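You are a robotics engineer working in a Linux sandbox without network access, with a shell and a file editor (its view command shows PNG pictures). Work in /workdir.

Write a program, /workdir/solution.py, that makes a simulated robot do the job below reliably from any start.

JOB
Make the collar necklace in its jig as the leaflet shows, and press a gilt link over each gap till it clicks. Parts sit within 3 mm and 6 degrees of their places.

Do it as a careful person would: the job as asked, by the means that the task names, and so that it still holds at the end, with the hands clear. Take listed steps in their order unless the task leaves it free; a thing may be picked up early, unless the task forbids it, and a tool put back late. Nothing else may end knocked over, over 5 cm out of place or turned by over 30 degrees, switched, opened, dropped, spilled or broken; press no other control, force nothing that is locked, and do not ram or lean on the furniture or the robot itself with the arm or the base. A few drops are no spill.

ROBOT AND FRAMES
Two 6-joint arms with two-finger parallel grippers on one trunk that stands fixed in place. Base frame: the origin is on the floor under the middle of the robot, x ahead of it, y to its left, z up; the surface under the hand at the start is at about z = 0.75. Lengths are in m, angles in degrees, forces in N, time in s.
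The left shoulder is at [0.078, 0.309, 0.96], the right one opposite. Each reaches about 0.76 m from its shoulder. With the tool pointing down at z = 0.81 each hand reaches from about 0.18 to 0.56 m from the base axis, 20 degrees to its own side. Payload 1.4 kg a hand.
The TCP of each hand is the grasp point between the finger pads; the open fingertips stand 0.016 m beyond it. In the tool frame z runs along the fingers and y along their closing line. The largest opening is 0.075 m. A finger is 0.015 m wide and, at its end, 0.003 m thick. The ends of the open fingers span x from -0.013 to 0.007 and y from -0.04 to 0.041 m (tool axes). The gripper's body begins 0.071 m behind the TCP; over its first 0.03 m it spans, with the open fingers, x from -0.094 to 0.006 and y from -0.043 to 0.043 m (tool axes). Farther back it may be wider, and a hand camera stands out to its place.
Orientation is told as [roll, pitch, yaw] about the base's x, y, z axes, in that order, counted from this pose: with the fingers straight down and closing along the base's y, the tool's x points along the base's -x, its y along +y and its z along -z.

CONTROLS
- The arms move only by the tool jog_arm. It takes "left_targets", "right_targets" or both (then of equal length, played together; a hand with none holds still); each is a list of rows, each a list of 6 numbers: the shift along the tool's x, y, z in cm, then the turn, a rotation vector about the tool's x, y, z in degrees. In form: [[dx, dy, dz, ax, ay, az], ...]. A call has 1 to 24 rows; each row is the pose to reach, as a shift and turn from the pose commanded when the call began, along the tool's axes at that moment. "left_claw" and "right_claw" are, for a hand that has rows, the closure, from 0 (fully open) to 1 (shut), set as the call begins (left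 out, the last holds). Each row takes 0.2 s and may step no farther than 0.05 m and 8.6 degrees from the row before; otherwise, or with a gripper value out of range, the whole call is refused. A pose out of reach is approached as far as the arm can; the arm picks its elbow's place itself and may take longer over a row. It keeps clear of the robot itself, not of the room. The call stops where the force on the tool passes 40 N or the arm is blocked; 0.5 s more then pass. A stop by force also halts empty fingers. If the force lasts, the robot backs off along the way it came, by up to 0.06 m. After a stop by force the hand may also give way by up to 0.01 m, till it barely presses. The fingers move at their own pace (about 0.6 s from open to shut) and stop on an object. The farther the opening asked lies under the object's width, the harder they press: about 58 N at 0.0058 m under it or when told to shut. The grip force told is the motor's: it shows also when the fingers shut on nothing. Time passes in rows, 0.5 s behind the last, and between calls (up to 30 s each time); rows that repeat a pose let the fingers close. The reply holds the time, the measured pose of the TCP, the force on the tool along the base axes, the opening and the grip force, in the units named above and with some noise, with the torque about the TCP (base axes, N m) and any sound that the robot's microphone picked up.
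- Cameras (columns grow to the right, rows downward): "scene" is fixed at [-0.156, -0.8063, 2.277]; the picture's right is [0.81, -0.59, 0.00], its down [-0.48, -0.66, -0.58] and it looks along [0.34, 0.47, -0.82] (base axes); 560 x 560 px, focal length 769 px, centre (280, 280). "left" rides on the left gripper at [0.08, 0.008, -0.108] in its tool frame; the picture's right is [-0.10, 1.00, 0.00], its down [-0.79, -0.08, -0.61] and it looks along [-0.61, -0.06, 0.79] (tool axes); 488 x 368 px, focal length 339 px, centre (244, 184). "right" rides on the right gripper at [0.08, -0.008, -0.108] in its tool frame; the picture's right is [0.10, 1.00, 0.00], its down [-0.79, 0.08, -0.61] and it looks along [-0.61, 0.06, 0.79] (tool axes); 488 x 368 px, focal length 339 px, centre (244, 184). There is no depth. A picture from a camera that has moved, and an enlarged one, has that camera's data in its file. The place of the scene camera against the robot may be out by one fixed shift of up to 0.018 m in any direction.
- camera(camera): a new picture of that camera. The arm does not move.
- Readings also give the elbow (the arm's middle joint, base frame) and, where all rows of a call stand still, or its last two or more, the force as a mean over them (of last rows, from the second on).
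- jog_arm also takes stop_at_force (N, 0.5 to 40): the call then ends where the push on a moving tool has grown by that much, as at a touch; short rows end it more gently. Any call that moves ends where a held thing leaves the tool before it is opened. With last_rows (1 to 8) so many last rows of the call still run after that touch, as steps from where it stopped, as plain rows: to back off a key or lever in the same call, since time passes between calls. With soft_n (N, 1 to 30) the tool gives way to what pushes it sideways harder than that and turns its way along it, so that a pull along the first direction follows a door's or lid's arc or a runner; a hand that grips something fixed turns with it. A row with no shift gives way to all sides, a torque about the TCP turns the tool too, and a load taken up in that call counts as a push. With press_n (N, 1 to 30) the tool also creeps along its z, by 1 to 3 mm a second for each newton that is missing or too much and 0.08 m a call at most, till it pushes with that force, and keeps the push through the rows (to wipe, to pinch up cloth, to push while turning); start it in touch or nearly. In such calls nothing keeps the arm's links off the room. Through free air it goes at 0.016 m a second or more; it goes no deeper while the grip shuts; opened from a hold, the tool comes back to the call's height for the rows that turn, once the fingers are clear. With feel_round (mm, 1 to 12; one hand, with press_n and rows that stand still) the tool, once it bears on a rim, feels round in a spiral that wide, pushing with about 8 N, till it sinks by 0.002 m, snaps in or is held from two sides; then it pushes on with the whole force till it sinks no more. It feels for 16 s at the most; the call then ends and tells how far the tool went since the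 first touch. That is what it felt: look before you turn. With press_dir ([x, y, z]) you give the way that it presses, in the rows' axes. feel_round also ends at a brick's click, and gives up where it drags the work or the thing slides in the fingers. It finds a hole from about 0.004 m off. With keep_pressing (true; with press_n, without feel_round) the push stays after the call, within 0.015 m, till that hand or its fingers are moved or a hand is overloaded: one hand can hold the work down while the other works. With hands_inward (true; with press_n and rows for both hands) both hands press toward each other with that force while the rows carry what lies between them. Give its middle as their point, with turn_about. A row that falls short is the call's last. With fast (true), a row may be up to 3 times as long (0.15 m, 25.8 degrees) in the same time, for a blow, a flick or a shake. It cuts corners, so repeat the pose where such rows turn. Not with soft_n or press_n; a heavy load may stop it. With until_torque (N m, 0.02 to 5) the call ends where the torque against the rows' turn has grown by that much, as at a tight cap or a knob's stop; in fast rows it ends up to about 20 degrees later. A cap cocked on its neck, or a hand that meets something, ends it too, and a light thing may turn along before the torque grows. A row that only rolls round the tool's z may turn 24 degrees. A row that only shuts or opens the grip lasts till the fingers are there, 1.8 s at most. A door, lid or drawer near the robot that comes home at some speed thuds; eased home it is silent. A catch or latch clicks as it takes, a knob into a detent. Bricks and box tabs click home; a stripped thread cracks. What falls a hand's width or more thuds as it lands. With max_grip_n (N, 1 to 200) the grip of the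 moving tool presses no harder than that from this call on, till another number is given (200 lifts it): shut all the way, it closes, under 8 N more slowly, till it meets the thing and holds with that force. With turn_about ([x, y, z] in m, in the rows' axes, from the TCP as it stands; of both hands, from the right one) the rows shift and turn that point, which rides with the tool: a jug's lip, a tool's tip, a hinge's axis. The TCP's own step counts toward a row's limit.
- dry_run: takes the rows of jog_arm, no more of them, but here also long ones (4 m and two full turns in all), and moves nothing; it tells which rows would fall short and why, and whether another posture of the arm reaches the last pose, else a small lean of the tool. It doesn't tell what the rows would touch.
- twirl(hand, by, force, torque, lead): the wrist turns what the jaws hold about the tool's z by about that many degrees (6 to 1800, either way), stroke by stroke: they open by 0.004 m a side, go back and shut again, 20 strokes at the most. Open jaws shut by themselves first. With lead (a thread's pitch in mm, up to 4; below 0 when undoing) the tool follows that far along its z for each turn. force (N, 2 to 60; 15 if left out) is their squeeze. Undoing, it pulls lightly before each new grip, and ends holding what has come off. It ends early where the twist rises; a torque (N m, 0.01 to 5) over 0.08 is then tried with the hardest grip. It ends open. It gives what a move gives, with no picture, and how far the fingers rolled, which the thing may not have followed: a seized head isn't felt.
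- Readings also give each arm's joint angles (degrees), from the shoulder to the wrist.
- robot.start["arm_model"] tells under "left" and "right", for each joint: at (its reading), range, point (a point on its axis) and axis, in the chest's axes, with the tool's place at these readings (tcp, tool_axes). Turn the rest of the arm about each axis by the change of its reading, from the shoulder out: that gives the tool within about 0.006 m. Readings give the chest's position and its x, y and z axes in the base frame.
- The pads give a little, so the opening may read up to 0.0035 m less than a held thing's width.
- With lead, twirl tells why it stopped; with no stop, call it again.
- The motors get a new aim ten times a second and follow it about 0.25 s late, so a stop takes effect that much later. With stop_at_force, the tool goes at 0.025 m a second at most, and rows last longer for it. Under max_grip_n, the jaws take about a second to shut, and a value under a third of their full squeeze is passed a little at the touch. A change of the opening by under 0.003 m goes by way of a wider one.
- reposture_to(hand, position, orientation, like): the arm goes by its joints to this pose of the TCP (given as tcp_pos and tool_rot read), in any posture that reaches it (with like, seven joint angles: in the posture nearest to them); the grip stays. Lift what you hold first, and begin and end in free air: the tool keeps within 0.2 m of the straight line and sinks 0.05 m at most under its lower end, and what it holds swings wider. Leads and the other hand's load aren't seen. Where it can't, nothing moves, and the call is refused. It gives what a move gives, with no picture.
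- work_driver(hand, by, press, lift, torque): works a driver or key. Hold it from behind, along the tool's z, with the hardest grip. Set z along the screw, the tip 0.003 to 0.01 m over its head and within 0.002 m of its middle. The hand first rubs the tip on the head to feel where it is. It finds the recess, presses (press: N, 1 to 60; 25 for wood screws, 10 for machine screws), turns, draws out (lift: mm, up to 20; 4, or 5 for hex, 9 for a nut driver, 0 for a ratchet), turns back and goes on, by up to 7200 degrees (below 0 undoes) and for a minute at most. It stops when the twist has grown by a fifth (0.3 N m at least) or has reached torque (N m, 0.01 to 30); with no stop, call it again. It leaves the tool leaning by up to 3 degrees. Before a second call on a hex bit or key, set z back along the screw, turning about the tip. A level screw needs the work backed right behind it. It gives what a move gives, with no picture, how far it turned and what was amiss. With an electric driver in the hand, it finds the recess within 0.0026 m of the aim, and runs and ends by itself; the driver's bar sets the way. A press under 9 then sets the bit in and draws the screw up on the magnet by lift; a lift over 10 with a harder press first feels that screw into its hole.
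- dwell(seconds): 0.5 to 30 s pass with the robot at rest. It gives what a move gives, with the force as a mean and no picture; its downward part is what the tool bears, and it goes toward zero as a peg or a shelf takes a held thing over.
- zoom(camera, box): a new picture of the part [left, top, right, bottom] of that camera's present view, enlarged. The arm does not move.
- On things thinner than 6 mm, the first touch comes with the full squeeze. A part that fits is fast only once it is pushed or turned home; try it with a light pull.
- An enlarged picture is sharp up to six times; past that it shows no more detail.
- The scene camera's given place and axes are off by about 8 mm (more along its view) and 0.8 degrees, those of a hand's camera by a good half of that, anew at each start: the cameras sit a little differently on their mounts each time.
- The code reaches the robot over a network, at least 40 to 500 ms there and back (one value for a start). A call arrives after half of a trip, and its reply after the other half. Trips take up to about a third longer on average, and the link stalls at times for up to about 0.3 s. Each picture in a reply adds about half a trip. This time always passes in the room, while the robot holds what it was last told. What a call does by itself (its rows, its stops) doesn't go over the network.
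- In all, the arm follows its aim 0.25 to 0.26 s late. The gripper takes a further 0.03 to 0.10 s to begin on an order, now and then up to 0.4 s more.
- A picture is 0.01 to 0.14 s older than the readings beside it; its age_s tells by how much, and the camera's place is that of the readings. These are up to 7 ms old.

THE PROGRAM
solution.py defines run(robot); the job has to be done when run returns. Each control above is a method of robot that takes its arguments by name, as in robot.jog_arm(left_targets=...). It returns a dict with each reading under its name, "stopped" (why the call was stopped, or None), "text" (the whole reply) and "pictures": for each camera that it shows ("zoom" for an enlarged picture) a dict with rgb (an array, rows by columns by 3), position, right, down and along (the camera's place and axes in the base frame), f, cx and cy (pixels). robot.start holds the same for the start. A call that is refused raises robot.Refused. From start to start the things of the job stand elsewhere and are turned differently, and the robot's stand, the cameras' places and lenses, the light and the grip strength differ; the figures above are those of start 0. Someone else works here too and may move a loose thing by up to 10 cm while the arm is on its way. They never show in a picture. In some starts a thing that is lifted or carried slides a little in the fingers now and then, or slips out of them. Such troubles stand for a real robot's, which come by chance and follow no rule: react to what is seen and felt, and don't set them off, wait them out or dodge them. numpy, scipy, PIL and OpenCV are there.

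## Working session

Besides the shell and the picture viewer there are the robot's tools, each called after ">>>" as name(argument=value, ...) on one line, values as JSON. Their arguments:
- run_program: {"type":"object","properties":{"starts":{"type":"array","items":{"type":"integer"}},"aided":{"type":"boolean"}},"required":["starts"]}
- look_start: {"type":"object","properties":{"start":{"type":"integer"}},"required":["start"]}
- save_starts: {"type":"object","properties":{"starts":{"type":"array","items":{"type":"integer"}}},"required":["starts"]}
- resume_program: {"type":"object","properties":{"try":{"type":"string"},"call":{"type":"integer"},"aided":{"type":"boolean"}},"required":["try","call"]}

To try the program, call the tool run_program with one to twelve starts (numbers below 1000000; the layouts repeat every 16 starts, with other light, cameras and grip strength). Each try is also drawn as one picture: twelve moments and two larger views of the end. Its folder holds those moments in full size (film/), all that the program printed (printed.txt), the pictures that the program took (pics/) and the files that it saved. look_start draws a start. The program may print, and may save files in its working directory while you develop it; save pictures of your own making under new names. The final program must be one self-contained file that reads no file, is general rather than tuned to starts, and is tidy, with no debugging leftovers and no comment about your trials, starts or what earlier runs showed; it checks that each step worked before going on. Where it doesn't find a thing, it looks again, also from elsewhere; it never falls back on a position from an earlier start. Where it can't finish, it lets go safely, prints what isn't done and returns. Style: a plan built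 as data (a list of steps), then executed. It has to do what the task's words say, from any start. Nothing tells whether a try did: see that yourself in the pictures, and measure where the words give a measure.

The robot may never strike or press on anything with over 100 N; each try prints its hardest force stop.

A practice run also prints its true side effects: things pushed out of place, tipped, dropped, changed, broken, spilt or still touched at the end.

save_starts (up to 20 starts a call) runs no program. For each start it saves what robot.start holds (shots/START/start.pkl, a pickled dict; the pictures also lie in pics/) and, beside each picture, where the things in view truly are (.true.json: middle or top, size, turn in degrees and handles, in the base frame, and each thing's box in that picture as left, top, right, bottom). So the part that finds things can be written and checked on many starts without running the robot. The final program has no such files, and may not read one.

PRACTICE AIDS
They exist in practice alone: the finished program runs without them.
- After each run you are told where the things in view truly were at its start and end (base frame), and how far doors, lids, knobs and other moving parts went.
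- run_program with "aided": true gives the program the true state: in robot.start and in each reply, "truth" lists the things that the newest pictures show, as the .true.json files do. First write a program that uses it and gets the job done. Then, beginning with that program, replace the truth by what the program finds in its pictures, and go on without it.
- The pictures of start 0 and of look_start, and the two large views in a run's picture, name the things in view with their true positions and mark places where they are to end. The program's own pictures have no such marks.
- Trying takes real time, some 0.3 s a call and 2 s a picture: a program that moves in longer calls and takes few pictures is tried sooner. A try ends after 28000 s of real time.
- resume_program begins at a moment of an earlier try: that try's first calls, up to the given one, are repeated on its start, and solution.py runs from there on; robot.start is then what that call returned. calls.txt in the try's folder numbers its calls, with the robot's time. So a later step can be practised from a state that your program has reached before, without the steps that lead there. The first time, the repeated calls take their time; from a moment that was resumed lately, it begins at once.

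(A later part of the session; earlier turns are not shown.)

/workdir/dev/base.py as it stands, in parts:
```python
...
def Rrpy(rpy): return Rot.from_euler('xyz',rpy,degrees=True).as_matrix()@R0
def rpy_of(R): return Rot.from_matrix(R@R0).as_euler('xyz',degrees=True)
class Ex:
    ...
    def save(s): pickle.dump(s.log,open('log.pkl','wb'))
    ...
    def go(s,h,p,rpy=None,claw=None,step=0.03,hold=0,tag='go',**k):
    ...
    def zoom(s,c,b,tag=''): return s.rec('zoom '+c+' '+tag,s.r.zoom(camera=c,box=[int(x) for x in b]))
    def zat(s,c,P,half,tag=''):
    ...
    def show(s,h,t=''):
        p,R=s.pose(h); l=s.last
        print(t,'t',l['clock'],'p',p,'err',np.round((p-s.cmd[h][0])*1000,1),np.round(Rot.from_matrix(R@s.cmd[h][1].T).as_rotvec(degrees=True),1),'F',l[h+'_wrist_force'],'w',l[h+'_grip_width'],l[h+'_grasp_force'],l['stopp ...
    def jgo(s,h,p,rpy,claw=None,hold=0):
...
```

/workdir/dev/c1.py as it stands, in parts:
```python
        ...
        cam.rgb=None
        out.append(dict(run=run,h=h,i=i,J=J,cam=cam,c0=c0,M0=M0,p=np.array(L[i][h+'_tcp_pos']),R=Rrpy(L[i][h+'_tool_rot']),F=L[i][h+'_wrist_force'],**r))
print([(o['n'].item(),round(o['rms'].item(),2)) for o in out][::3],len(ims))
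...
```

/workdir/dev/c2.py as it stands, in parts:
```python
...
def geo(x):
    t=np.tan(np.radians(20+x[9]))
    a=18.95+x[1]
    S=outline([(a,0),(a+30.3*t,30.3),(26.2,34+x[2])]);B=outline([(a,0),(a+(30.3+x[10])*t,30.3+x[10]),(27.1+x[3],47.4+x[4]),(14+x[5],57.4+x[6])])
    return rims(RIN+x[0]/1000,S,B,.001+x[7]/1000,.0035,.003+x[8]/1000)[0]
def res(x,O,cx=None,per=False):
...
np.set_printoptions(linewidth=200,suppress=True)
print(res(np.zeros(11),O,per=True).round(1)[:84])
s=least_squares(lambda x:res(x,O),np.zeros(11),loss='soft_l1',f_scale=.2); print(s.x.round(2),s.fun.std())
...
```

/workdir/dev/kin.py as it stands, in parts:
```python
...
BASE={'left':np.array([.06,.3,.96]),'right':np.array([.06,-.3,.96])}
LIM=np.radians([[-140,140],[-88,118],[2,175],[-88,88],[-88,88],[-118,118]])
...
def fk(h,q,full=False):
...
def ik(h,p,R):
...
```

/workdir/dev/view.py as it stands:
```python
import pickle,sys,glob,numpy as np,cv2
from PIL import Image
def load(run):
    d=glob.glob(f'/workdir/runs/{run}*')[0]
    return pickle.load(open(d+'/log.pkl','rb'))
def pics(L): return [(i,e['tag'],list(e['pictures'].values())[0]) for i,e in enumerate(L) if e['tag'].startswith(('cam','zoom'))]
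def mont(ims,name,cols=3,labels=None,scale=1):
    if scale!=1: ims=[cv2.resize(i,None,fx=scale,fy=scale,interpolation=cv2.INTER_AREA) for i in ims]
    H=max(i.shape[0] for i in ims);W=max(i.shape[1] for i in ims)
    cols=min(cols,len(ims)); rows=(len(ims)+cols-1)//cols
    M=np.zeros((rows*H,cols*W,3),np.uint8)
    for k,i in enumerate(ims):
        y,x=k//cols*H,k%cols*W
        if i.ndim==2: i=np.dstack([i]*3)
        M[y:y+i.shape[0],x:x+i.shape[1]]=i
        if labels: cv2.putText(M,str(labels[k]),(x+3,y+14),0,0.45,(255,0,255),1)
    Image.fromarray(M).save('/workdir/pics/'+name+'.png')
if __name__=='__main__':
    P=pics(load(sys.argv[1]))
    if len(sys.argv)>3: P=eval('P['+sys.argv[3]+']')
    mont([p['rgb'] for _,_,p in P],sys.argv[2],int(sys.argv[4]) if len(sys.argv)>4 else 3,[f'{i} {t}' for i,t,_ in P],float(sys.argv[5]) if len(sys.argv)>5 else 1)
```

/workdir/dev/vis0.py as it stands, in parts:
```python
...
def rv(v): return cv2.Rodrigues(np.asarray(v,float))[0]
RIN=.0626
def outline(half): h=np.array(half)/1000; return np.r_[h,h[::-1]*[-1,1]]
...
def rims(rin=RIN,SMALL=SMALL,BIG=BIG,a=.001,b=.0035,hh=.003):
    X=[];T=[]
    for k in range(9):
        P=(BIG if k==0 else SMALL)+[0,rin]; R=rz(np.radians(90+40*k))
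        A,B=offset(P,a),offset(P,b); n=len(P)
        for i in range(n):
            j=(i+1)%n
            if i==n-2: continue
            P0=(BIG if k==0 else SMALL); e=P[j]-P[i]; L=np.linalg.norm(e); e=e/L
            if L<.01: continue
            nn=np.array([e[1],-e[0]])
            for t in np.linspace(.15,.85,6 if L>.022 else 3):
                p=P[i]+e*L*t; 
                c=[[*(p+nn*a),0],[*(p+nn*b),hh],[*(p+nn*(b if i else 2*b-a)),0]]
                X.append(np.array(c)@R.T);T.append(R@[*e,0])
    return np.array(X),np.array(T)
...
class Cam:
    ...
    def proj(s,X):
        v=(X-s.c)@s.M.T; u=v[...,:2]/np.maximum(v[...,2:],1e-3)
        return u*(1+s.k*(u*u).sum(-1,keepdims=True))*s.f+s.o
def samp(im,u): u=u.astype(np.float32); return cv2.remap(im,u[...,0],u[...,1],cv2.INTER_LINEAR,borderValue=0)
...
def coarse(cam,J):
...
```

View /workdir/pics/a.png

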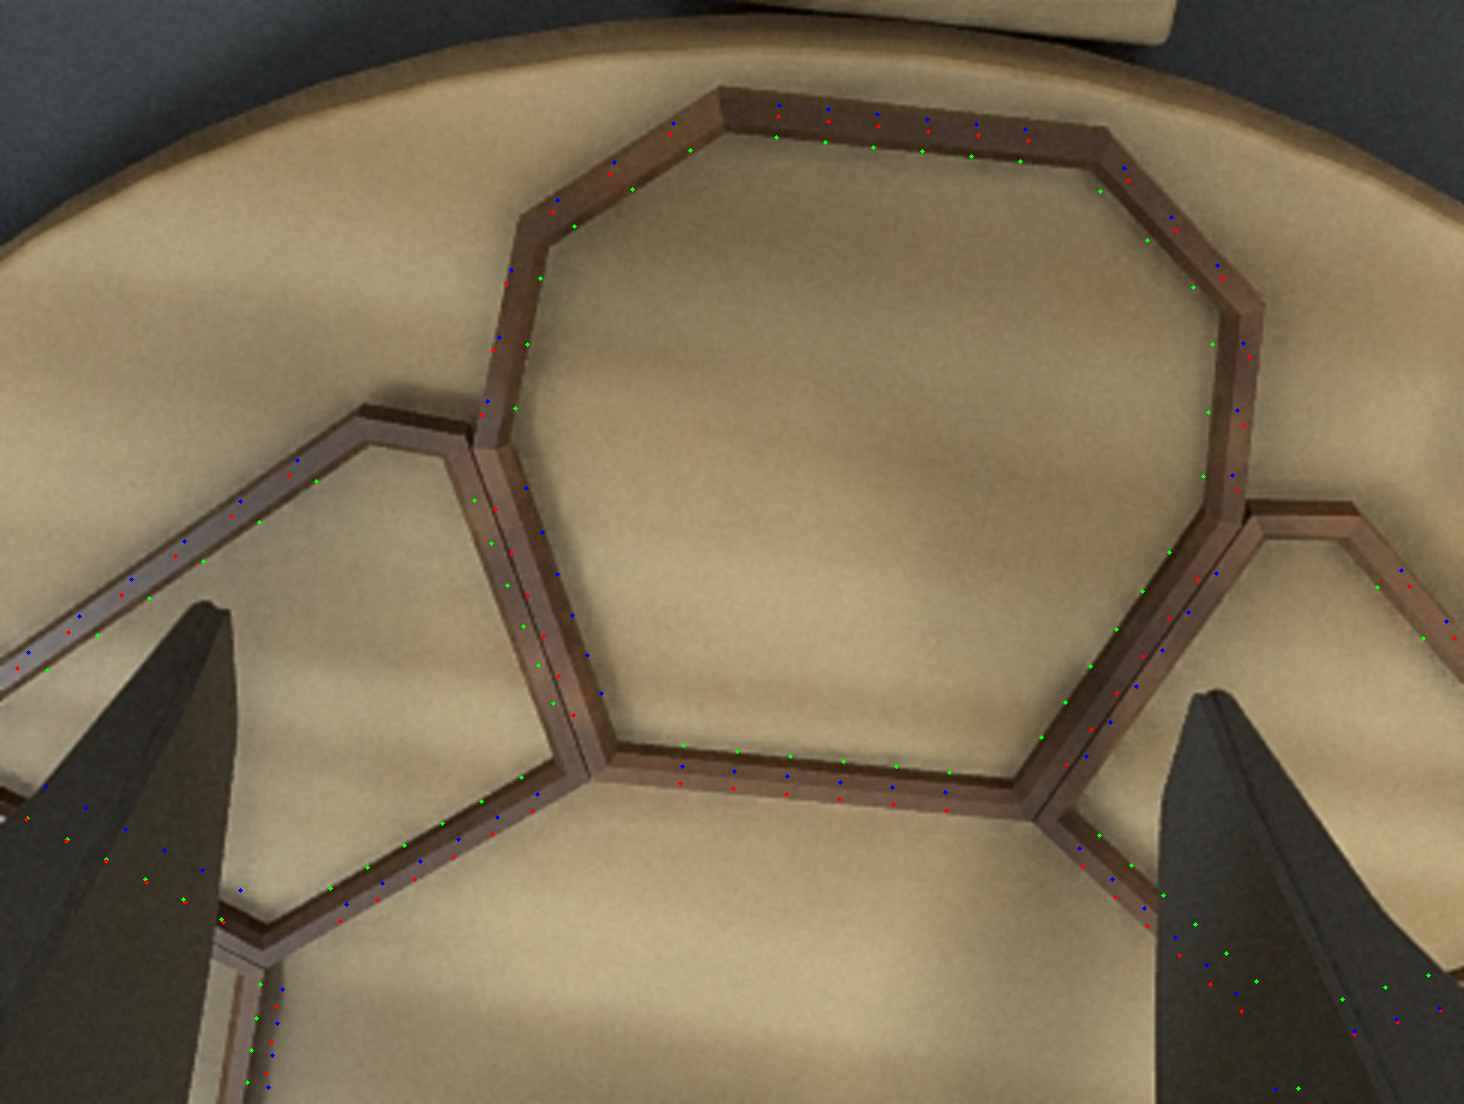

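```bash
cd /workdir/dev; python3 - <<'EOF'
s=open('vis0.py').read()
s=s.replace("c=[[*(p+nn*a),0],[*(p+nn*b),hh],[*(p+nn*(b if i else 2*b-a)),0]]","bb=b if i else 2*(-p@nn)-a; c=[[*(p+nn*a),0],[*(p+nn*a),hh],[*(p+nn*bb),hh],[*(p+nn*bb),0]]")
open('vis0.py','w').write(s)
s=open('c2.py').read()
s=s.replace("20+x[9]","20").replace(".001+x[7]/1000,.0035",".001,.0035+x[7]/1000")
open('c2.py','w').write(s)
EOF
python3 c1.py | cut -c1-400; python3 c2.py
```

```text
fail 007_start0 57
[(114, 0.31), (126, 0.36), (110, 0.32), (124, 0.33), (113, 0.32), (118, 0.32), (114, 0.32), (103, 0.35), (28, 0.47), (126, 0.31), (135, 0.32), (107, 0.31), (108, 0.28), (128, 0.33), (136, 0.34), (135, 0.29), (138, 0.33), (124, 0.3), (140, 0.33), (140, 0.31), (135, 0.32), (132, 0.33), (112, 0.3), (124, 0.33), (136, 0.35), (141, 0.32), (134, 0.32), (119, 0.26), (128, 0.35), (147, 0.35), (106, 0.28),
007_start0 left 24 df,dcx,dcy,k%,rin,h [ 2.900e-01  1.700e-01 -2.000e-02 -2.700e-01  5.800e-01 -2.829e+01] 0.267 0.227
007_start2 left 36 df,dcx,dcy,k%,rin,h [  0.66   0.08  -0.28  -0.12   0.61 -18.08] 0.249 0.207
007_start2 right 36 df,dcx,dcy,k%,rin,h [ 0.34  0.13 -0.71  0.11  0.68 24.39] 0.241 0.2
007_start14 left 36 df,dcx,dcy,k%,rin,h [ -1.99  -0.09  -3.16  -0.06   0.68 -36.27] 0.274 0.23
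007_start14 right 35 df,dcx,dcy,k%,rin,h [ 1.5  -0.14 -0.56  0.16  0.58 23.03] 0.233 0.198
[-0.  -0.   0.   0.  -0.  -0.  -0.2 -0.2 -0.3 -0.2 -0.2 -0.2 -0.2 -0.2 -0.2 -0.2 -0.2 -0.2 -0.2 -0.2 -0.2 -0.1 -0.2 -0.2 -0.3 -0.3 -0.3 -0.3 -0.3 -0.3  0.  -0.  -0.  -0.  -0.   0.   0.   0.   0.
 -0.   0.  -0.  -0.3 -0.3 -0.3 -0.3 -0.3 -0.3 -0.  -0.  -0.1 -0.   0.  -0.  -0.1 -0.1 -0.1 -0.1 -0.1 -0.2 -0.3 -0.2 -0.3 -0.3 -0.3 -0.3  0.  -0.1 -0.  -0.1 -0.  -0.  -0.1 -0.  -0.1 -0.1 -0.1 -0.2
 -0.1 -0.1 -0.1 -0.2 -0.1 -0.1]Traceback (most recent call last):
  File "/workdir/dev/c2.py", line 23, in <module>
    s=least_squares(lambda x:res(x,O),np.zeros(11),loss='soft_l1',f_scale=.2); print(s.x.round(2),s.fun.std())
    return func(*args, **kwargs)
    result = trf(vector_fun.fun, vector_fun.jac, x0, f0, J0, lb, ub, ftol, xtol,
                 gtol, max_nfev, x_scale, loss_function, tr_solver,
                 tr_options.copy(), verbose, callback=callback_wrapped)
    return trf_no_bounds(
        fun, jac, x0, f0, J0, ftol, xtol, gtol, max_nfev, x_scale,
        loss_function, tr_solver, tr_options, verbose, callback=callback)
    f_new = fun(x_new)
    self._update_fun()
    ~~~~~~~~~~~~~~~~^^
    self.f = self.fun_wrapped(xp_copy(self.x))
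             ~~~~~~~~~~~~~~~~^^^^^^^^^^^^^^^^^
    return np.atleast_1d(self.fun(x))
                         ~~~~~~~~^^^
    return self.f(x, *self.args, **self.kwargs)
           ~~~~~~^^^^^^^^^^^^^^^^^^^^^^^^^^^^^^
  File "/workdir/dev/c2.py", line 23, in <lambda>
    s=least_squares(lambda x:res(x,O),np.zeros(11),loss='soft_l1',f_scale=.2); print(s.x.round(2),s.fun.std())
                             ~~~^^^^^
  File "/workdir/dev/c2.py", line 19, in res
    R.append(r-A@np.linalg.lstsq(A,r,rcond=None)[0]); acc[ok]+=np.c_[R[-1],w]
                                                      ~~~^^^^
IndexError: boolean index did not match indexed array along axis 0; size of axis is 282 but size of corresponding boolean axis is 174
```

```bash
cd /workdir/dev; python3 - <<'EOF'
s=open('c2.py').read()
s=s[:s.index("print(res(np.zeros(11)")]
s+='''
idx=[0,3,4,5,6,10]
def full(y): x=np.zeros(11); x[idx]=y; return x
s=least_squares(lambda y:np.r_[res(full(y),O),y*.5],np.zeros(6),loss='soft_l1',f_scale=.2,bounds=(-2,2)); print(s.x.round(2),s.fun.std())
print(res(full(s.x),O,per=True).round(1)[:60])
s=least_squares(lambda c:res(full(s.x),O,c),np.zeros(4),loss='soft_l1',f_scale=.2); print(s.x.round(2),s.fun.std())
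'''
open('c2.py','w').write(s)
EOF
python3 c2.py
cat > g2.py <<'EOF'
from view import *; import vis0; from vis0 import *
vis0.RX,vis0.RT=rims(RIN+.0006)
L=load('005');P={i:p for i,_,p in pics(L)};J=np.array([.511,-.05,.77])
# scene camera: fix its position, solve rotation only -> scale from known distance
from scipy.optimize import least_squares
cam=Cam(P[4]);c0=cam.c.copy();coarse(cam,J);r=fit(cam,J);print(r['n'],r['rms'],cam.c-c0,np.linalg.norm(cam.c-J)/np.linalg.norm(c0-J))
def prof(z,a,b,n=400):
    X=np.linspace(a,b,n); return samp(z.rgb.astype(np.float32).sum(2),z.proj(X)[None])[0]
def edges(z,ang,r0,r1,h,off=0):
    d=np.array([np.cos(np.radians(ang)),np.sin(np.radians(ang)),0]); t=np.array([-d[1],d[0],0])
    p=np.mean([prof(z,J+d*r0+t*(o+off)+[0,0,h],J+d*r1+t*(o+off)+[0,0,h]) for o in np.linspace(-.003,.003,15)],0)
    g=np.convolve(np.gradient(p),np.hanning(11)/5,'same'); from scipy.signal import find_peaks
    k,_=find_peaks(abs(g),height=.8); return [(round((r0+(r1-r0)*i/399)*1000,2).item(),round(g[i].item(),1)) for i in k]
print('view azimuth',np.degrees(np.arctan2(*(J-cam.c)[1::-1])))
for i,ang in((5,-100),(7,-60),(6,140),(7,-20),(6,180)):
    z=Cam(P[i]);z.c=cam.c;z.M=cam.M
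    print(ang,edges(z,ang,.055,.067,.003),edges(z,ang,.092,.104,.003),edges(z,ang,.118,.13,0))
EOF
python3 g2.py
```

```text
[ 0.68  0.06 -0.01  0.09  0.01  0.06] 0.2151369921042955
[-0.  -0.   0.  -0.  -0.  -0.  -0.  -0.  -0.1  0.   0.   0.  -0.   0.   0.   0.   0.  -0.  -0.  -0.   0.   0.1  0.   0.   0.   0.   0.   0.   0.   0.   0.  -0.  -0.  -0.  -0.   0.   0.1  0.   0.
  0.   0.   0.   0.   0.   0.   0.   0.   0.  -0.  -0.  -0.  -0.   0.  -0.  -0.  -0.1 -0.  -0.  -0.  -0.1]
[-0.18  0.08 -1.02  0.07] 0.2140124742741566
173 0.011578872499835568 [-0.00303577 -0.00567381  0.00682483] 1.0060131991081418
view azimuth 37.55845380324715
-100 [(58.31, -1.1), (59.48, -4.2), (61.38, -2.7), (62.49, -2.6), (63.15, 9.7), (64.8, 0.9), (64.98, 0.9)] [(98.11, -9.8), (98.8, 5.9), (100.75, -6.2), (101.44, 9.2), (103.01, 1.0)] [(127.77, -8.6), (129.37, 0.9), (129.91, -6.1)]
-60 [(57.05, -2.4), (58.04, -0.9), (59.66, 0.9), (61.53, -2.0), (62.49, 4.4), (63.99, 1.1)] [(96.39, -2.8), (97.95, -6.8), (98.98, 4.8), (100.9, 3.7), (102.59, 1.5), (102.83, 1.4), (103.31, 1.3)] [(126.9, 1.3), (127.77, -13.4), (128.56, 1.4)]
140 [(57.17, -1.1), (57.44, -1.2), (58.07, -2.4), (58.22, -2.4), (61.53, -5.1), (62.61, 7.5), (64.68, 1.3), (64.95, 1.4)] [(96.36, -1.2), (97.74, -3.7), (98.98, 1.5), (100.99, 3.0), (103.22, 0.9), (103.76, 0.9)] [(127.95, -13.4), (128.71, 1.0)]
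-20 [(56.44, -2.1), (57.74, -1.0), (58.91, -7.3), (59.66, 4.2), (61.53, -2.4), (62.25, 9.8)] [(95.73, -2.2), (97.17, -7.5), (97.83, 1.4), (99.1, 2.7), (100.93, 9.1), (102.2, 1.1), (103.25, 0.8)] [(126.81, 0.8), (127.65, -14.9), (128.35, 1.2)]
180 [(59.51, -6.0), (61.38, -3.6), (62.61, -2.9), (63.24, 9.7), (64.62, 2.2)] [] [(120.8, -10.6), (121.46, 2.0), (123.44, -4.4), (124.11, 8.6), (125.61, 1.3), (126.63, 1.8), (127.83, -5.8), (129.1, -1.9), (129.91, -1.5)]
```

```bash
cd /workdir/dev; sed -i 's/^RIN=.0626/RIN=.06328/' vis0.py; sed -i '/^from scipy.optimize import least_squares/,$d' c1.py; python3 c1.py >/dev/null; cat > c3.py <<'EOF'
from view import *; from vis0 import *; from base import Rrpy
from scipy.optimize import least_squares
np.set_printoptions(linewidth=200,suppress=True)
out=pickle.load(open('cal.pkl','rb'))
def tau(h,q,com=(-.035,0,-.095)):
    p,R,P,A=fk(h,q,True)
    m=[(1.47,(P[1]+P[2])/2,1),(1.0,(P[2]+P[3])/2,2),(.47,(P[3]*.2+P[4]*.8),3),(.4,P[4],4),(.9,p+R@np.array(com),5)]
    return np.array([sum(A[j]@np.cross(x-P[j],[0,0,-9.81*w]) for w,x,k in m if k>=j) for j in range(6)])
def groups():
  for run in ('007_start0','007_start2','007_start14'):
    for h in ('left','right'):
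      O=[o for o in out if o['run']==run and o['h']==h and o['rms']<.4 and o['n']>90]
      if O:
        for o in O: o['q']=ik(h,o['p'],o['R']); o['tau']=tau(h,o['q'])
        yield run,h,O
def model(x,o,h,mode):
    q=o['q']; dq=np.radians(x[:6]+np.r_[0,x[6:11]]*o['tau'])
    if mode>0: dq=dq+np.radians(np.r_[0,0,0,x[18:21]]*np.tanh(o['tau']/.05))
    p0,R0=fk(h,q);p1,R1=fk(h,q+dq)
    c=p1+R1@(R0.T@(o['c0']-p0)+x[11:14]/1000); M=o['M0']@R0@rv(np.radians(x[14:17])).T@R1.T
    if mode>1: c=c+x[21:24]/1000
    return c,M,p1
def res(x,O,h,mode,raw=False):
    R=[]
    for o in O:
        c,M,p1=model(x,o,h,mode); cm=o['J']+(o['cam'].c-o['J'])*(1+x[17]/100)
        w=Rot.from_matrix(o['cam'].M.T@M).as_rotvec()
        R.append(np.r_[(cm-c+np.cross(w,p1-c))*1000,np.degrees(w)*(1 if raw else 3)])
    return np.array(R) if raw else np.r_[np.concatenate(R),x*.03]
if __name__=='__main__':
  for run,h,O in groups():
    print(run,h,len(O),'raw',res(np.zeros(24),O,h,0,True).mean(0).round(1),res(np.zeros(24),O,h,0,True).std(0).round(1))
    for mode in (0,1,2):
        s=least_squares(res,np.zeros(24),args=(O,h,mode)); x=s.x.round(2)
        print('  ',res(s.x,O,h,mode,True).std(0).round(2),'off',x[:6],'c',x[6:11],'cam',x[11:17],'s',x[17],x[18:])
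EOF
python3 c3.py
```

```text
007_start0 left 24 raw [ 2.  16.2 -7.1  3.7  4.3 -0.7] [4.3 2.6 2.3 0.8 0.5 0.1]
   [1.36 1.94 1.42 0.43 0.19 0.2 ] off [  1.83   5.87   2.31   6.67  -0.17 -16.17] c [-0.17 -1.31  2.33 -2.13 -8.97] cam [-9.93 35.15  1.22 -0.02 -0.25 18.66] s 0.07 [0. 0. 0. 0. 0. 0.]
   [1.32 1.9  1.45 0.44 0.19 0.2 ] off [  1.83   5.88   2.55   6.64  -0.2  -17.45] c [-0.17 -1.35  1.68 -2.87  0.52] cam [-10.92  37.62   1.17   0.    -0.26  19.92] s 0.06 [ 0.17  0.1  -0.47  0.    0.    0.  ]
   [0.57 0.68 1.05 0.1  0.12 0.16] off [-0.13  0.45  2.21  4.63 -0.17 -2.53] c [ 0.02 -0.33  0.42 -0.64  0.14] cam [-2.94  2.02  4.57 -0.01 -0.23  3.09] s -1.17 [ 0.11  0.06  0.16 20.51  4.8   0.92]
007_start2 left 36 raw [-5.2  5.1  7.3  1.4 -0.9 -2.2] [4.9 7.5 2.1 0.4 0.2 0.1]
   [0.75 0.65 1.1  0.11 0.14 0.17] off [-0.31  0.21 -0.59 -0.13 -1.47  0.82] c [ 0.05  0.07  0.74 -0.45  1.36] cam [  8.8    0.97 -13.38   0.12   0.2    1.29] s -0.41 [0. 0. 0. 0. 0. 0.]
   [0.74 0.65 1.09 0.11 0.13 0.17] off [-0.31  0.21 -0.26 -0.13 -1.48  1.26] c [ 0.05  0.01  0.56 -0.93 -0.37] cam [  8.88  -0.05 -13.41   0.13   0.19   0.85] s -0.39 [0.06 0.08 0.07 0.   0.   0.  ]
   [0.7  0.54 1.1  0.1  0.1  0.16] off [-0.32 -0.95 -0.06 -0.44 -1.5   1.18] c [ 0.09  0.17  0.19 -0.54 -0.37] cam [  8.5    0.6  -12.96   0.2    0.21   0.92] s -0.72 [ 0.06  0.08  0.14  1.75 -2.61 -0.68]
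007_start2 right 36 raw [-1.   1.2  4.4 -1.5 -1.6 -1.3] [2.6 3.3 2.  0.5 0.6 0.3]
   [0.44 0.53 0.46 0.16 0.16 0.18] off [ 0.89 -0.63  0.59 -0.87  2.3  -4.15] c [ 0.04 -0.    0.44  0.13  0.74] cam [-1.43 15.92 -2.14 -0.24  0.39  6.4 ] s -2.09 [0. 0. 0. 0. 0. 0.]
   [0.44 0.52 0.47 0.16 0.15 0.18] off [ 0.89 -0.65  0.4  -0.85  2.31 -3.55] c [ 0.04  0.03  0.26 -0.27  0.35] cam [-1.43 14.65 -1.97 -0.25  0.39  5.79] s -2.13 [ 0.08  0.07 -0.01  0.    0.    0.  ]
   [0.43 0.5  0.47 0.09 0.1  0.18] off [ 0.35 -0.31  0.01 -0.95  2.34 -3.4 ] c [ 0.02  0.09  0.17 -0.33  0.31] cam [-1.54 12.93 -1.05 -0.27  0.36  5.14] s -2.31 [ 0.1   0.06  0.02 -2.48  2.65  1.18]
007_start14 left 36 raw [-2.8  1.4 -2.3  1.2 -1.5  1. ] [1.2 2.2 0.7 0.2 0.2 0.2]
   [0.57 0.75 0.49 0.07 0.07 0.1 ] off [-0.64 -0.62  1.   -0.45 -1.83  0.24] c [ 0.04 -0.13  0.39  0.58  4.02] cam [ 2.52 -4.24  4.88 -0.51 -0.14 -1.37] s -1.53 [0. 0. 0. 0. 0. 0.]
   [0.57 0.75 0.49 0.07 0.07 0.1 ] off [-0.64 -0.61  1.   -0.51 -1.83  0.24] c [ 0.04 -0.13  0.34  0.39 -0.25] cam [ 2.5  -4.24  4.91 -0.52 -0.14 -1.37] s -1.55 [0.08 0.02 0.23 0.   0.   0.  ]
   [0.53 0.73 0.46 0.06 0.05 0.1 ] off [-0.2  -1.66  1.59 -0.   -1.82 -2.36] c [ 0.08 -0.24  0.38  0.38 -0.25] cam [ 1.98  3.1   3.88 -0.41 -0.15  1.65] s -1.57 [ 0.09  0.03  0.21 -1.61 -4.23 -5.32]
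007_start14 right 35 raw [ -3.1 -10.5   2.4  -1.4   2.3  -0.4] [1.3 1.3 1.3 0.4 0.2 0.1]
   [0.69 1.22 0.52 0.24 0.12 0.11] off [-0.64  2.79  0.19  2.81  0.33  2.46] c [-0.1  -0.35  0.53 -1.61 -6.19] cam [ 0.99 -6.93 -5.73 -0.05 -0.01 -2.67] s -0.35 [0. 0. 0. 0. 0. 0.]
   [0.69 1.21 0.52 0.24 0.12 0.11] off [-0.64  2.79  0.18  2.81  0.33  2.44] c [-0.1  -0.35  0.52 -1.36  0.33] cam [ 0.98 -6.88 -5.72 -0.05 -0.01 -2.65] s -0.35 [ 0.   -0.03 -0.35  0.    0.    0.  ]
   [0.38 0.69 0.4  0.08 0.07 0.11] off [ 0.24 -0.73  1.82  3.08  0.28  4.28] c [ 0.04 -0.33  0.33 -0.12  0.3 ] cam [ 1.74 -7.76 -3.61  0.15 -0.11 -3.65] s -0.52 [ 0.09  0.06 -0.06 10.29 -3.57 -4.78]
```

```bash
cd /workdir/dev; cat > c4.py <<'EOF'
from c3 import *
import kin
G=list(groups())
for run,h,O in G:
    L=load(run)
    for o in O:
        e=L[o['i']]; qp=ik(h,np.array(L[o['i']-2][h+'_tcp_pos']),Rrpy(L[o['i']-2][h+'_tool_rot'])); 
        # pose at picture time from the camera's told place
        o['dir']=np.tanh(np.degrees(o['q']-qp)/.5)
    Rc=Rot.from_matrix([o['R'].T@o['M0'].T for o in O]).mean().as_matrix(); tc=np.median([o['R'].T@(o['c0']-o['p']) for o in O],0)
    dd=[]
    for o in O:
        R=o['M0'].T@Rc.T; p=o['c0']-R@tc; dd.append(p-o['p']); o['q']=ik(h,p,R)
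    print(h,tc.round(5),Rc.T.round(4).tolist(),(np.std(dd,0)*1000).round(2))
SIG=dict(off=[2]*6,c=[.1,.3,.3,.3,.3],ct=[7]*3,cr=[.5]*3,s=[3],bt=[10]*3,br=[1,1],ln=[3,3,3],bk=[.3]*6,sg=[.3]*3)
def run1(O,h,keys,fixs=None):
    sig=np.concatenate([SIG[k] for k in keys])
    def un(x):
        d={k:np.zeros(len(v)) for k,v in SIG.items()};i=0
        for k in keys: n=len(SIG[k]); d[k]=x[i:i+n]; i+=n
        if fixs is not None: d['s'][0]=fixs
        return d
    def res(x,raw=False):
        d=un(x);R=[]
        for o in O:
            q=o['q']; dq=np.radians(d['off']+np.r_[0,d['c']]*o['tau']+d['bk']*o['dir']+np.r_[0,0,0,d['sg']]*np.tanh(o['tau']/.05))
            p0,R0=fk(h,q);p1,R1,P,A=fk(h,q+dq,True)
            for j in range(3): v=P[j+2]-P[j+1]; p1=p1+v/np.linalg.norm(v)*d['ln'][j]/1000
            B=rv(np.radians([*d['br'],0])); p1=BASE[h]+B@(p1-BASE[h])+d['bt']/1000;R1=B@R1
            c=p1+R1@(R0.T@(o['c0']-p0)+d['ct']/1000); M=o['M0']@R0@rv(np.radians(d['cr'])).T@R1.T
            cm=o['J']+(o['cam'].c-o['J'])*(1+d['s'][0]/100); w=cv2.Rodrigues(o['cam'].M.T@M)[0][:,0]
            R.append(np.r_[(cm-c+np.cross(w,p1-c))*1000,np.degrees(w)*(1 if raw else 5)])
        return np.array(R) if raw else np.r_[np.concatenate(R)/.5,x/sig]
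    s=least_squares(res,np.zeros(len(sig)),max_nfev=6)
    print('  ',round(s.cost),res(s.x,True).std(0).round(2),' '.join(f'{k}{v.round(2).tolist()}' for k,v in un(s.x).items() if k in keys).replace(', ',' '))
for run,h,O in G:
    print(run,h)
    run1(O,h,['off','c','ct','cr','s','bt'])
    run1(O,h,['off','c','ct','cr','s','bt','br','ln','bk','sg'])
EOF
python3 c4.py
```

```text
left [ 0.07981  0.00778 -0.10868] [[-0.0964, 0.9953, -0.0003], [-0.7872, -0.0765, -0.6119], [-0.6091, -0.0588, 0.7909]] [0.18 0.2  0.16]
left [ 0.0786   0.00778 -0.10702] [[-0.0981, 0.9952, -0.0002], [-0.7871, -0.0777, -0.6119], [-0.609, -0.0599, 0.7909]] [0.23 0.18 0.38]
right [ 0.07987 -0.00787 -0.10806] [[0.0966, 0.9953, -0.0004], [-0.7869, 0.0762, -0.6123], [-0.6094, 0.0595, 0.7906]] [0.22 0.22 0.15]
left [ 0.07947  0.00782 -0.1085 ] [[-0.0988, 0.9951, -0.0003], [-0.7872, -0.0784, -0.6116], [-0.6087, -0.0602, 0.7911]] [0.23 0.22 0.18]
right [ 0.07977 -0.00772 -0.10808] [[0.0964, 0.9953, -0.0004], [-0.7867, 0.0759, -0.6127], [-0.6098, 0.0593, 0.7903]] [0.19 0.15 0.14]
007_start0 left
   166 [0.63 0.71 1.1  0.1  0.1  0.16] off[0.08 0.98 0.82 4.24 -0.17 0.66] c[-0.01 -0.04 0.59 0.09 0.02] ct[-2.49 -4.21 5.23] cr[-0.03 -0.19 0.11] s[-1.13] bt[19.1 3.84 4.12]
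   34 [0.26 0.32 0.29 0.07 0.06 0.05] off[-0.17 1.36 0.38 4.46 0.76 0.45] c[0.02 -0.02 0.28 0.07 0.0] ct[-2.17 -4.25 3.12] cr[0.08 -0.16 0.08] s[-0.84] bt[19.1 7.53 1.63] br[0.46 -1.07] ln[0.35 1.5 -0.23] bk[-0.14 -0.02 0.01 -0.01 -0.05 -0.01] sg[0.08 0.02 0.07]
007_start2 left
   240 [0.74 0.57 1.12 0.1  0.08 0.17] off[-0.14 -0.65 -0.6 -0.49 -1.5 2.15] c[0.07 0.25 0.34 0.1 0.04] ct[8.71 -1.08 -12.79] cr[0.21 0.22 0.13] s[-0.69] bt[0.28 -3.21 0.2]
   35 [0.3  0.24 0.31 0.05 0.05 0.05] off[-0.39 0.26 0.54 -0.22 -0.49 1.79] c[0.04 0.01 -0.04 0.19 0.01] ct[6.96 -1.16 -12.65] cr[0.26 0.29 0.13] s[-1.69] bt[2.62 -1.59 -3.64] br[0.14 -1.27] ln[-0.15 0.15 -0.49] bk[-0.14 -0.01 0.03 0.02 -0.05 -0.01] sg[0.09 0.05 0.13]
007_start2 right
   155 [0.47 0.53 0.46 0.1  0.1  0.18] off[0.3 -0.11 0.34 -1.1 2.35 1.59] c[0.01 0.04 0.37 -0.0 0.04] ct[-1.46 2.09 -1.29] cr[-0.25 0.37 0.09] s[-2.24] bt[-2.75 2.94 1.78]
   36 [0.24 0.3  0.14 0.07 0.07 0.04] off[0.4 0.07 0.08 -0.59 1.83 1.71] c[0.03 0.01 0.28 -0.02 -0.0] ct[-0.86 2.16 -3.48] cr[-0.28 0.42 0.08] s[-1.94] bt[-2.37 1.6 -1.6] br[-0.2 -0.73] ln[0.33 -0.13 0.85] bk[-0.13 -0.03 -0.03 -0.04 -0.04 -0.01] sg[0.08 0.06 -0.03]
007_start14 left
   108 [0.54 0.72 0.47 0.06 0.05 0.1 ] off[-0.2 -1.34 0.86 -0.09 -1.83 -0.69] c[0.06 -0.1 0.26 0.4 0.07] ct[2.11 -0.6 3.58] cr[-0.4 -0.13 -0.03] s[-1.58] bt[-1.83 -3.96 -4.39]
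   25 [0.27 0.27 0.18 0.04 0.03 0.05] off[-0.36 -0.54 -0.11 -0.17 -1.49 -0.94] c[0.06 0.03 0.21 0.09 0.0] ct[1.11 -0.9 3.69] cr[-0.38 -0.1 -0.05] s[-2.17] bt[-1.12 -1.94 -4.32] br[0.02 -0.62] ln[-0.58 0.6 -0.49] bk[-0.12 -0.01 0.01 0.01 -0.05 -0.05] sg[0.03 0.09 0.0]
007_start14 right
   105 [0.43 0.7  0.41 0.09 0.06 0.11] off[0.18 -0.13 0.82 2.73 0.29 0.56] c[0.01 -0.14 0.42 0.26 -0.02] ct[2.48 0.19 -3.39] cr[0.14 -0.11 0.01] s[-0.5] bt[9.43 -3.41 -1.95]
   40 [0.26 0.38 0.24 0.06 0.06 0.06] off[0.24 0.71 -0.27 2.74 -0.02 0.64] c[0.01 -0.01 0.09 -0.01 -0.01] ct[1.66 0.3 -2.8] cr[0.1 -0.08 0.03] s[-1.11] bt[8.46 -4.78 -3.61] br[-0.07 -0.64] ln[-0.01 0.71 -1.82] bk[-0.11 -0.0 0.02 0.01 -0.01 -0.0] sg[0.08 0.11 -0.12]
```

```bash
cd /workdir/dev; cat > e4.py <<'EOF'
def run(robot):
    e=Ex(robot); h='right'
    try:
        e.jgo('left',[0.08,0.55,1.02],[0,0,80])
        e.jgo(h,[0.40,0,0.82],[0,0,0],hold=2)
        for c in (0,0.6,1):
            e.go(h,[0.40,0,0.82],claw=c,hold=4); e.show(h); e.cam(h); e.zoom(h,[124,90,364,270])
        e.zoom(h,[204,140,284,200])
        # gripper square to the scene camera
        P=np.array([.3,-.32,.88]); c=np.array(robot.start['pictures']['scene']['position'])
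        v=P+[0,0,.08]-c; v/=np.linalg.norm(v); a=np.cross(v,[0,0,1]); a/=np.linalg.norm(a); z=np.cross(v,a)
        e.go(h,[0.40,0,0.88])
        e.jgo(h,P,rpy_of(np.c_[-a,v,z]),hold=2); e.show(h)
        e.zat('scene',P-z*.1,135); e.zat('scene',P-z*.02+a*.04,55)
        e.jgo(h,P,rpy_of(np.c_[-v,-a,z]),claw=0.6,hold=2); e.show(h)
        e.zat('scene',P-z*.1,135); e.zat('scene',P-z*.02,55)
        e.go(h,P,claw=0,hold=3)
        e.zat('scene',P-z*.1,135)
    finally: e.save()
EOF
cat base.py kin.py e4.py > ../solution.py
```

```text
(no output)
```

>>> run_program(starts=[10], aided=true)

```text
start 10: the program ran to its end; ended at 21 s after 21 calls; force stops 0; side effects: none; picture: runs/008_start10/film.png
truly, at the start (base frame, m): centre plaque middle [0.267, -0.245, 0.763], turned 115.0 degrees; painted plaque middle [0.366, 0.381, 0.761], turned 100.0 degrees; painted plaque middle [0.497, 0.228, 0.763], turned -154.0 degrees; painted plaque middle [0.277, 0.377, 0.762], turned 82.0 degrees; painted plaque middle [0.258, 0.294, 0.763], turned 146.0 degrees; painted plaque middle [0.402, 0.306, 0.763], turned 3.0 degrees; painted plaque middle [0.241, 0.206, 0.763], turned 84.0 degrees; painted plaque middle [0.241, 0.11, 0.763], turned -2.0 degrees; painted plaque middle [0.5, 0.328, 0.763], turned 159.0 degrees; gilt link middle [0.563, -0.318, 0.758], turned 99.0 degrees; gilt link middle [0.577, -0.218, 0.758], turned -25.0 degrees; gilt link middle [0.484, -0.396, 0.758], turned 139.0 degrees; gilt link middle [0.404, -0.218, 0.766], turned 68.0 degrees; gilt link middle [0.27, -0.154, 0.766], turned -158.0 degrees; gilt link middle [0.26, -0.082, 0.766], turned 82.0 degrees; gilt link middle [0.381, -0.18, 0.768], turned -70.0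 degrees
truly, at the end (base frame, m): centre plaque middle [0.267, -0.245, 0.763], turned 115.0 degrees; painted plaque middle [0.366, 0.381, 0.761], turned 100.0 degrees; painted plaque middle [0.497, 0.228, 0.763], turned -154.0 degrees; painted plaque middle [0.277, 0.377, 0.762], turned 82.0 degrees; painted plaque middle [0.258, 0.294, 0.763], turned 146.0 degrees; painted plaque middle [0.402, 0.306, 0.763], turned 3.0 degrees; painted plaque middle [0.241, 0.206, 0.763], turned 84.0 degrees; painted plaque middle [0.241, 0.11, 0.763], turned -2.0 degrees; painted plaque middle [0.5, 0.328, 0.763], turned 159.0 degrees; gilt link middle [0.563, -0.318, 0.758], turned 99.0 degrees; gilt link middle [0.577, -0.218, 0.758], turned -25.0 degrees; gilt link middle [0.484, -0.396, 0.758], turned 139.0 degrees; gilt link middle [0.404, -0.218, 0.766], turned 68.0 degrees; gilt link middle [0.27, -0.154, 0.766], turned -158.0 degrees; gilt link middle [0.26, -0.082, 0.766], turned 82.0 degrees; gilt link middle [0.381, -0.18, 0.768], turned -70.0 degrees
 t 7.3 p [ 3.989e-01 -1.000e-04  8.218e-01] err [-1.1 -0.1  1.8] [0.3 0.1 0.3] F [-2.6, -2.2, -0.9] w 0.075 0.1 
 t 9.3 p [3.992e-01 1.000e-04 8.217e-01] err [-0.8  0.1  1.7] [ 0.2  0.2 -0. ] F [-2.2, -2.1, 0.1] w 0.0307 0.1 
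 t 11.3 p [0.3994 0.     0.8216] err [-0.6  0.   1.6] [ 0.2  0.1 -0. ] F [-1.2, -1.0, 0.4] w 0.0 39.1 
 t 15.5 p [ 0.2992 -0.3165  0.8794] err [-0.8  3.5 -0.6] [0.1 0.2 0.1] F [0.2, 0.1, 0.3] w 0.0 38.9 
 t 19.1 p [ 0.3017 -0.3201  0.8797] err [ 1.7 -0.1 -0.3] [-0.1 -0.3 -0.2] F [1.0, 0.4, 0.1] w 0.03 0.1
```

```bash
cd /workdir/dev; python3 view.py 008 a 6:
```

```text
(no output)
```

View /workdir/pics/a.png

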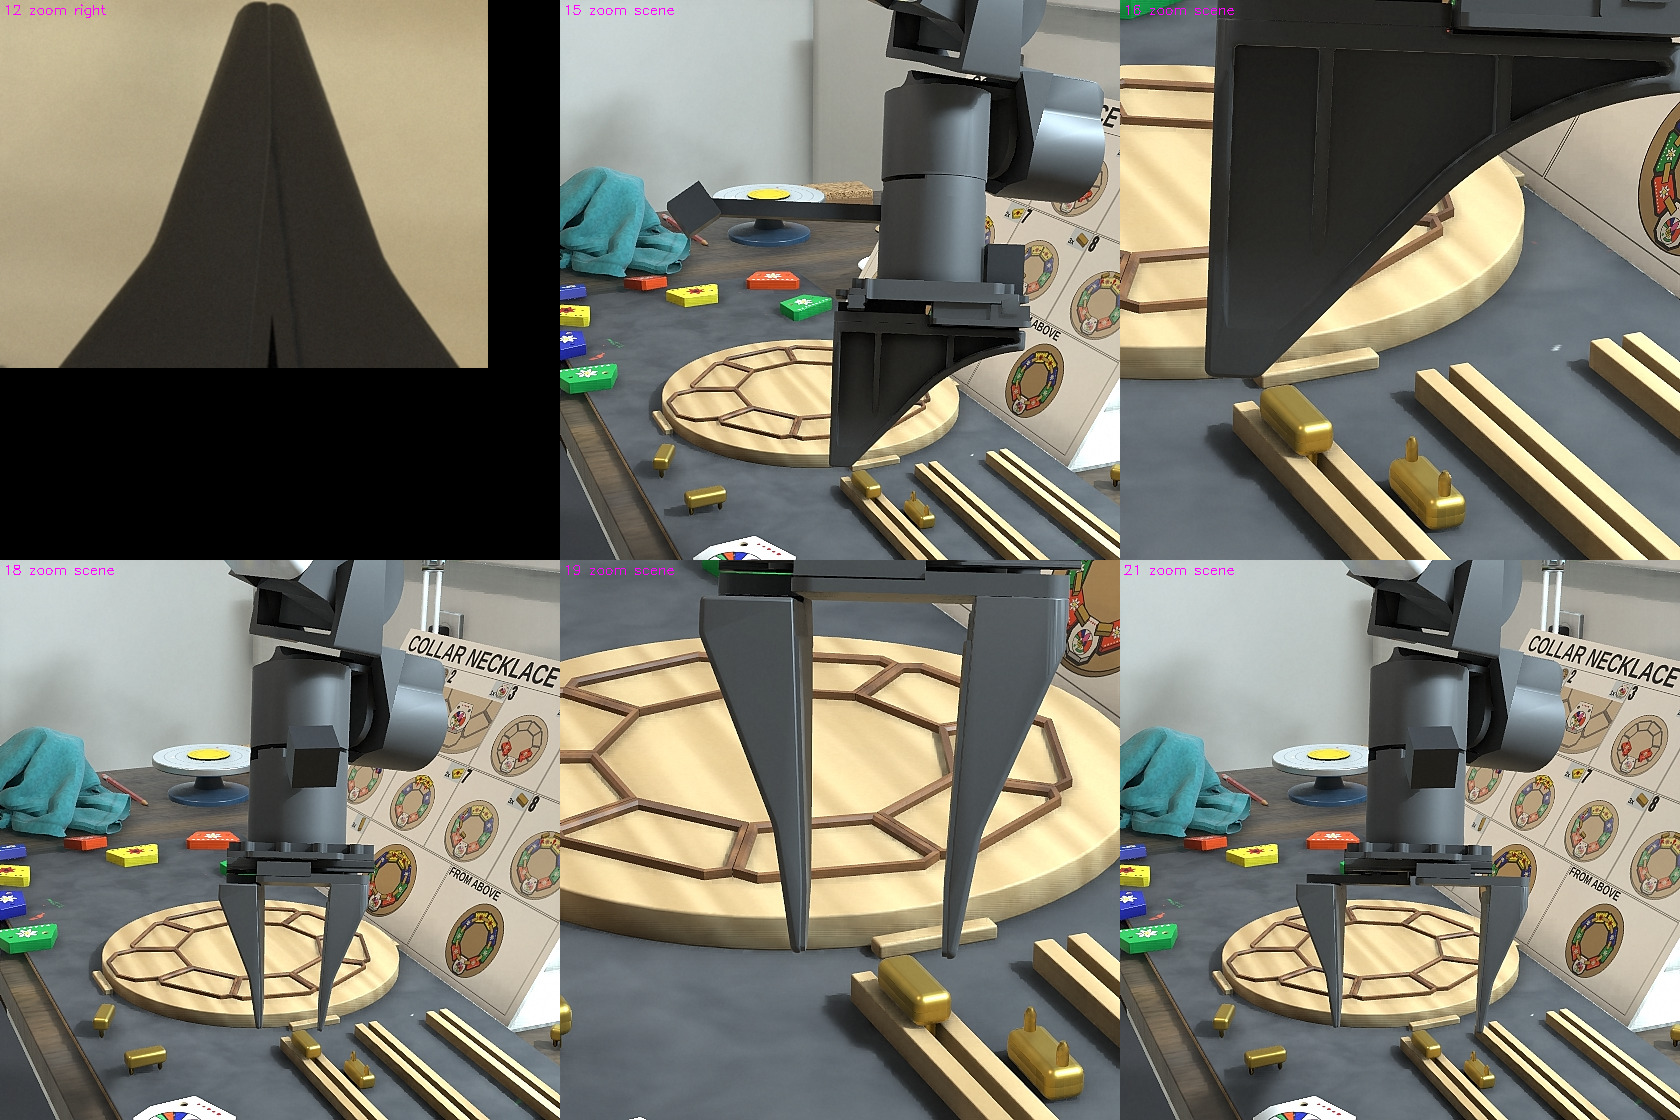

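```bash
cd /workdir/dev
cat > e5.py <<'EOF'
def look(e,h,T,az,el,d):
    # camera looks at T along azimuth az, el degrees from straight down
    R=Rrpy([0,37.6-el,az]); al=R@np.array([-.61,0,.79]); p=np.array(T)-al*d-R@np.array([.08,0,-.108])
    q=ik(h,p,R)
    if q is None or np.any(q<LIM[:,0]+.03) or np.any(q>LIM[:,1]-.03) or q[2]<.5: return False
    e.jgo(h,p,rpy_of(R),claw=.97,hold=2); return True
def run(robot):
    e=Ex(robot)
    try:
        park={'left':([0.15,0.5,1.0],[0,0,50]),'right':([0.15,-0.5,1.0],[0,0,-50])}
        for h in park: e.jgo(h,*park[h])
        e.cam('scene')
        for h,s in (('left',1),('right',-1)):
            for T,az,els,d in (([.43,-.02,.77],-s*45,(35,40,45),.42),([.33,s*.3,.76],0,(15,20,25,30),.36),([.53,s*.3,.76],0,(35,40,45),.38),([.27,s*.03,.76],-s*55,(25,30,35,40),.36)):
                if any(look(e,h,T,az,el,d) for el in els):
                    e.cam(h,h)
                    if s<0 and az==0: e.zoom(h,[10,50,270,245]); e.zoom(h,[218,50,478,245])
                else: print('no',h,T)
            if s<0:
                if look(e,h,[.66,0,.85],20,65,.45): e.zoom(h,[40,20,448,328],'leaflet')
            else: e.jgo(h,*park[h])
    finally: e.save()
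EOF
cat base.py kin.py e5.py > ../solution.py
```

```text
(no output)
```

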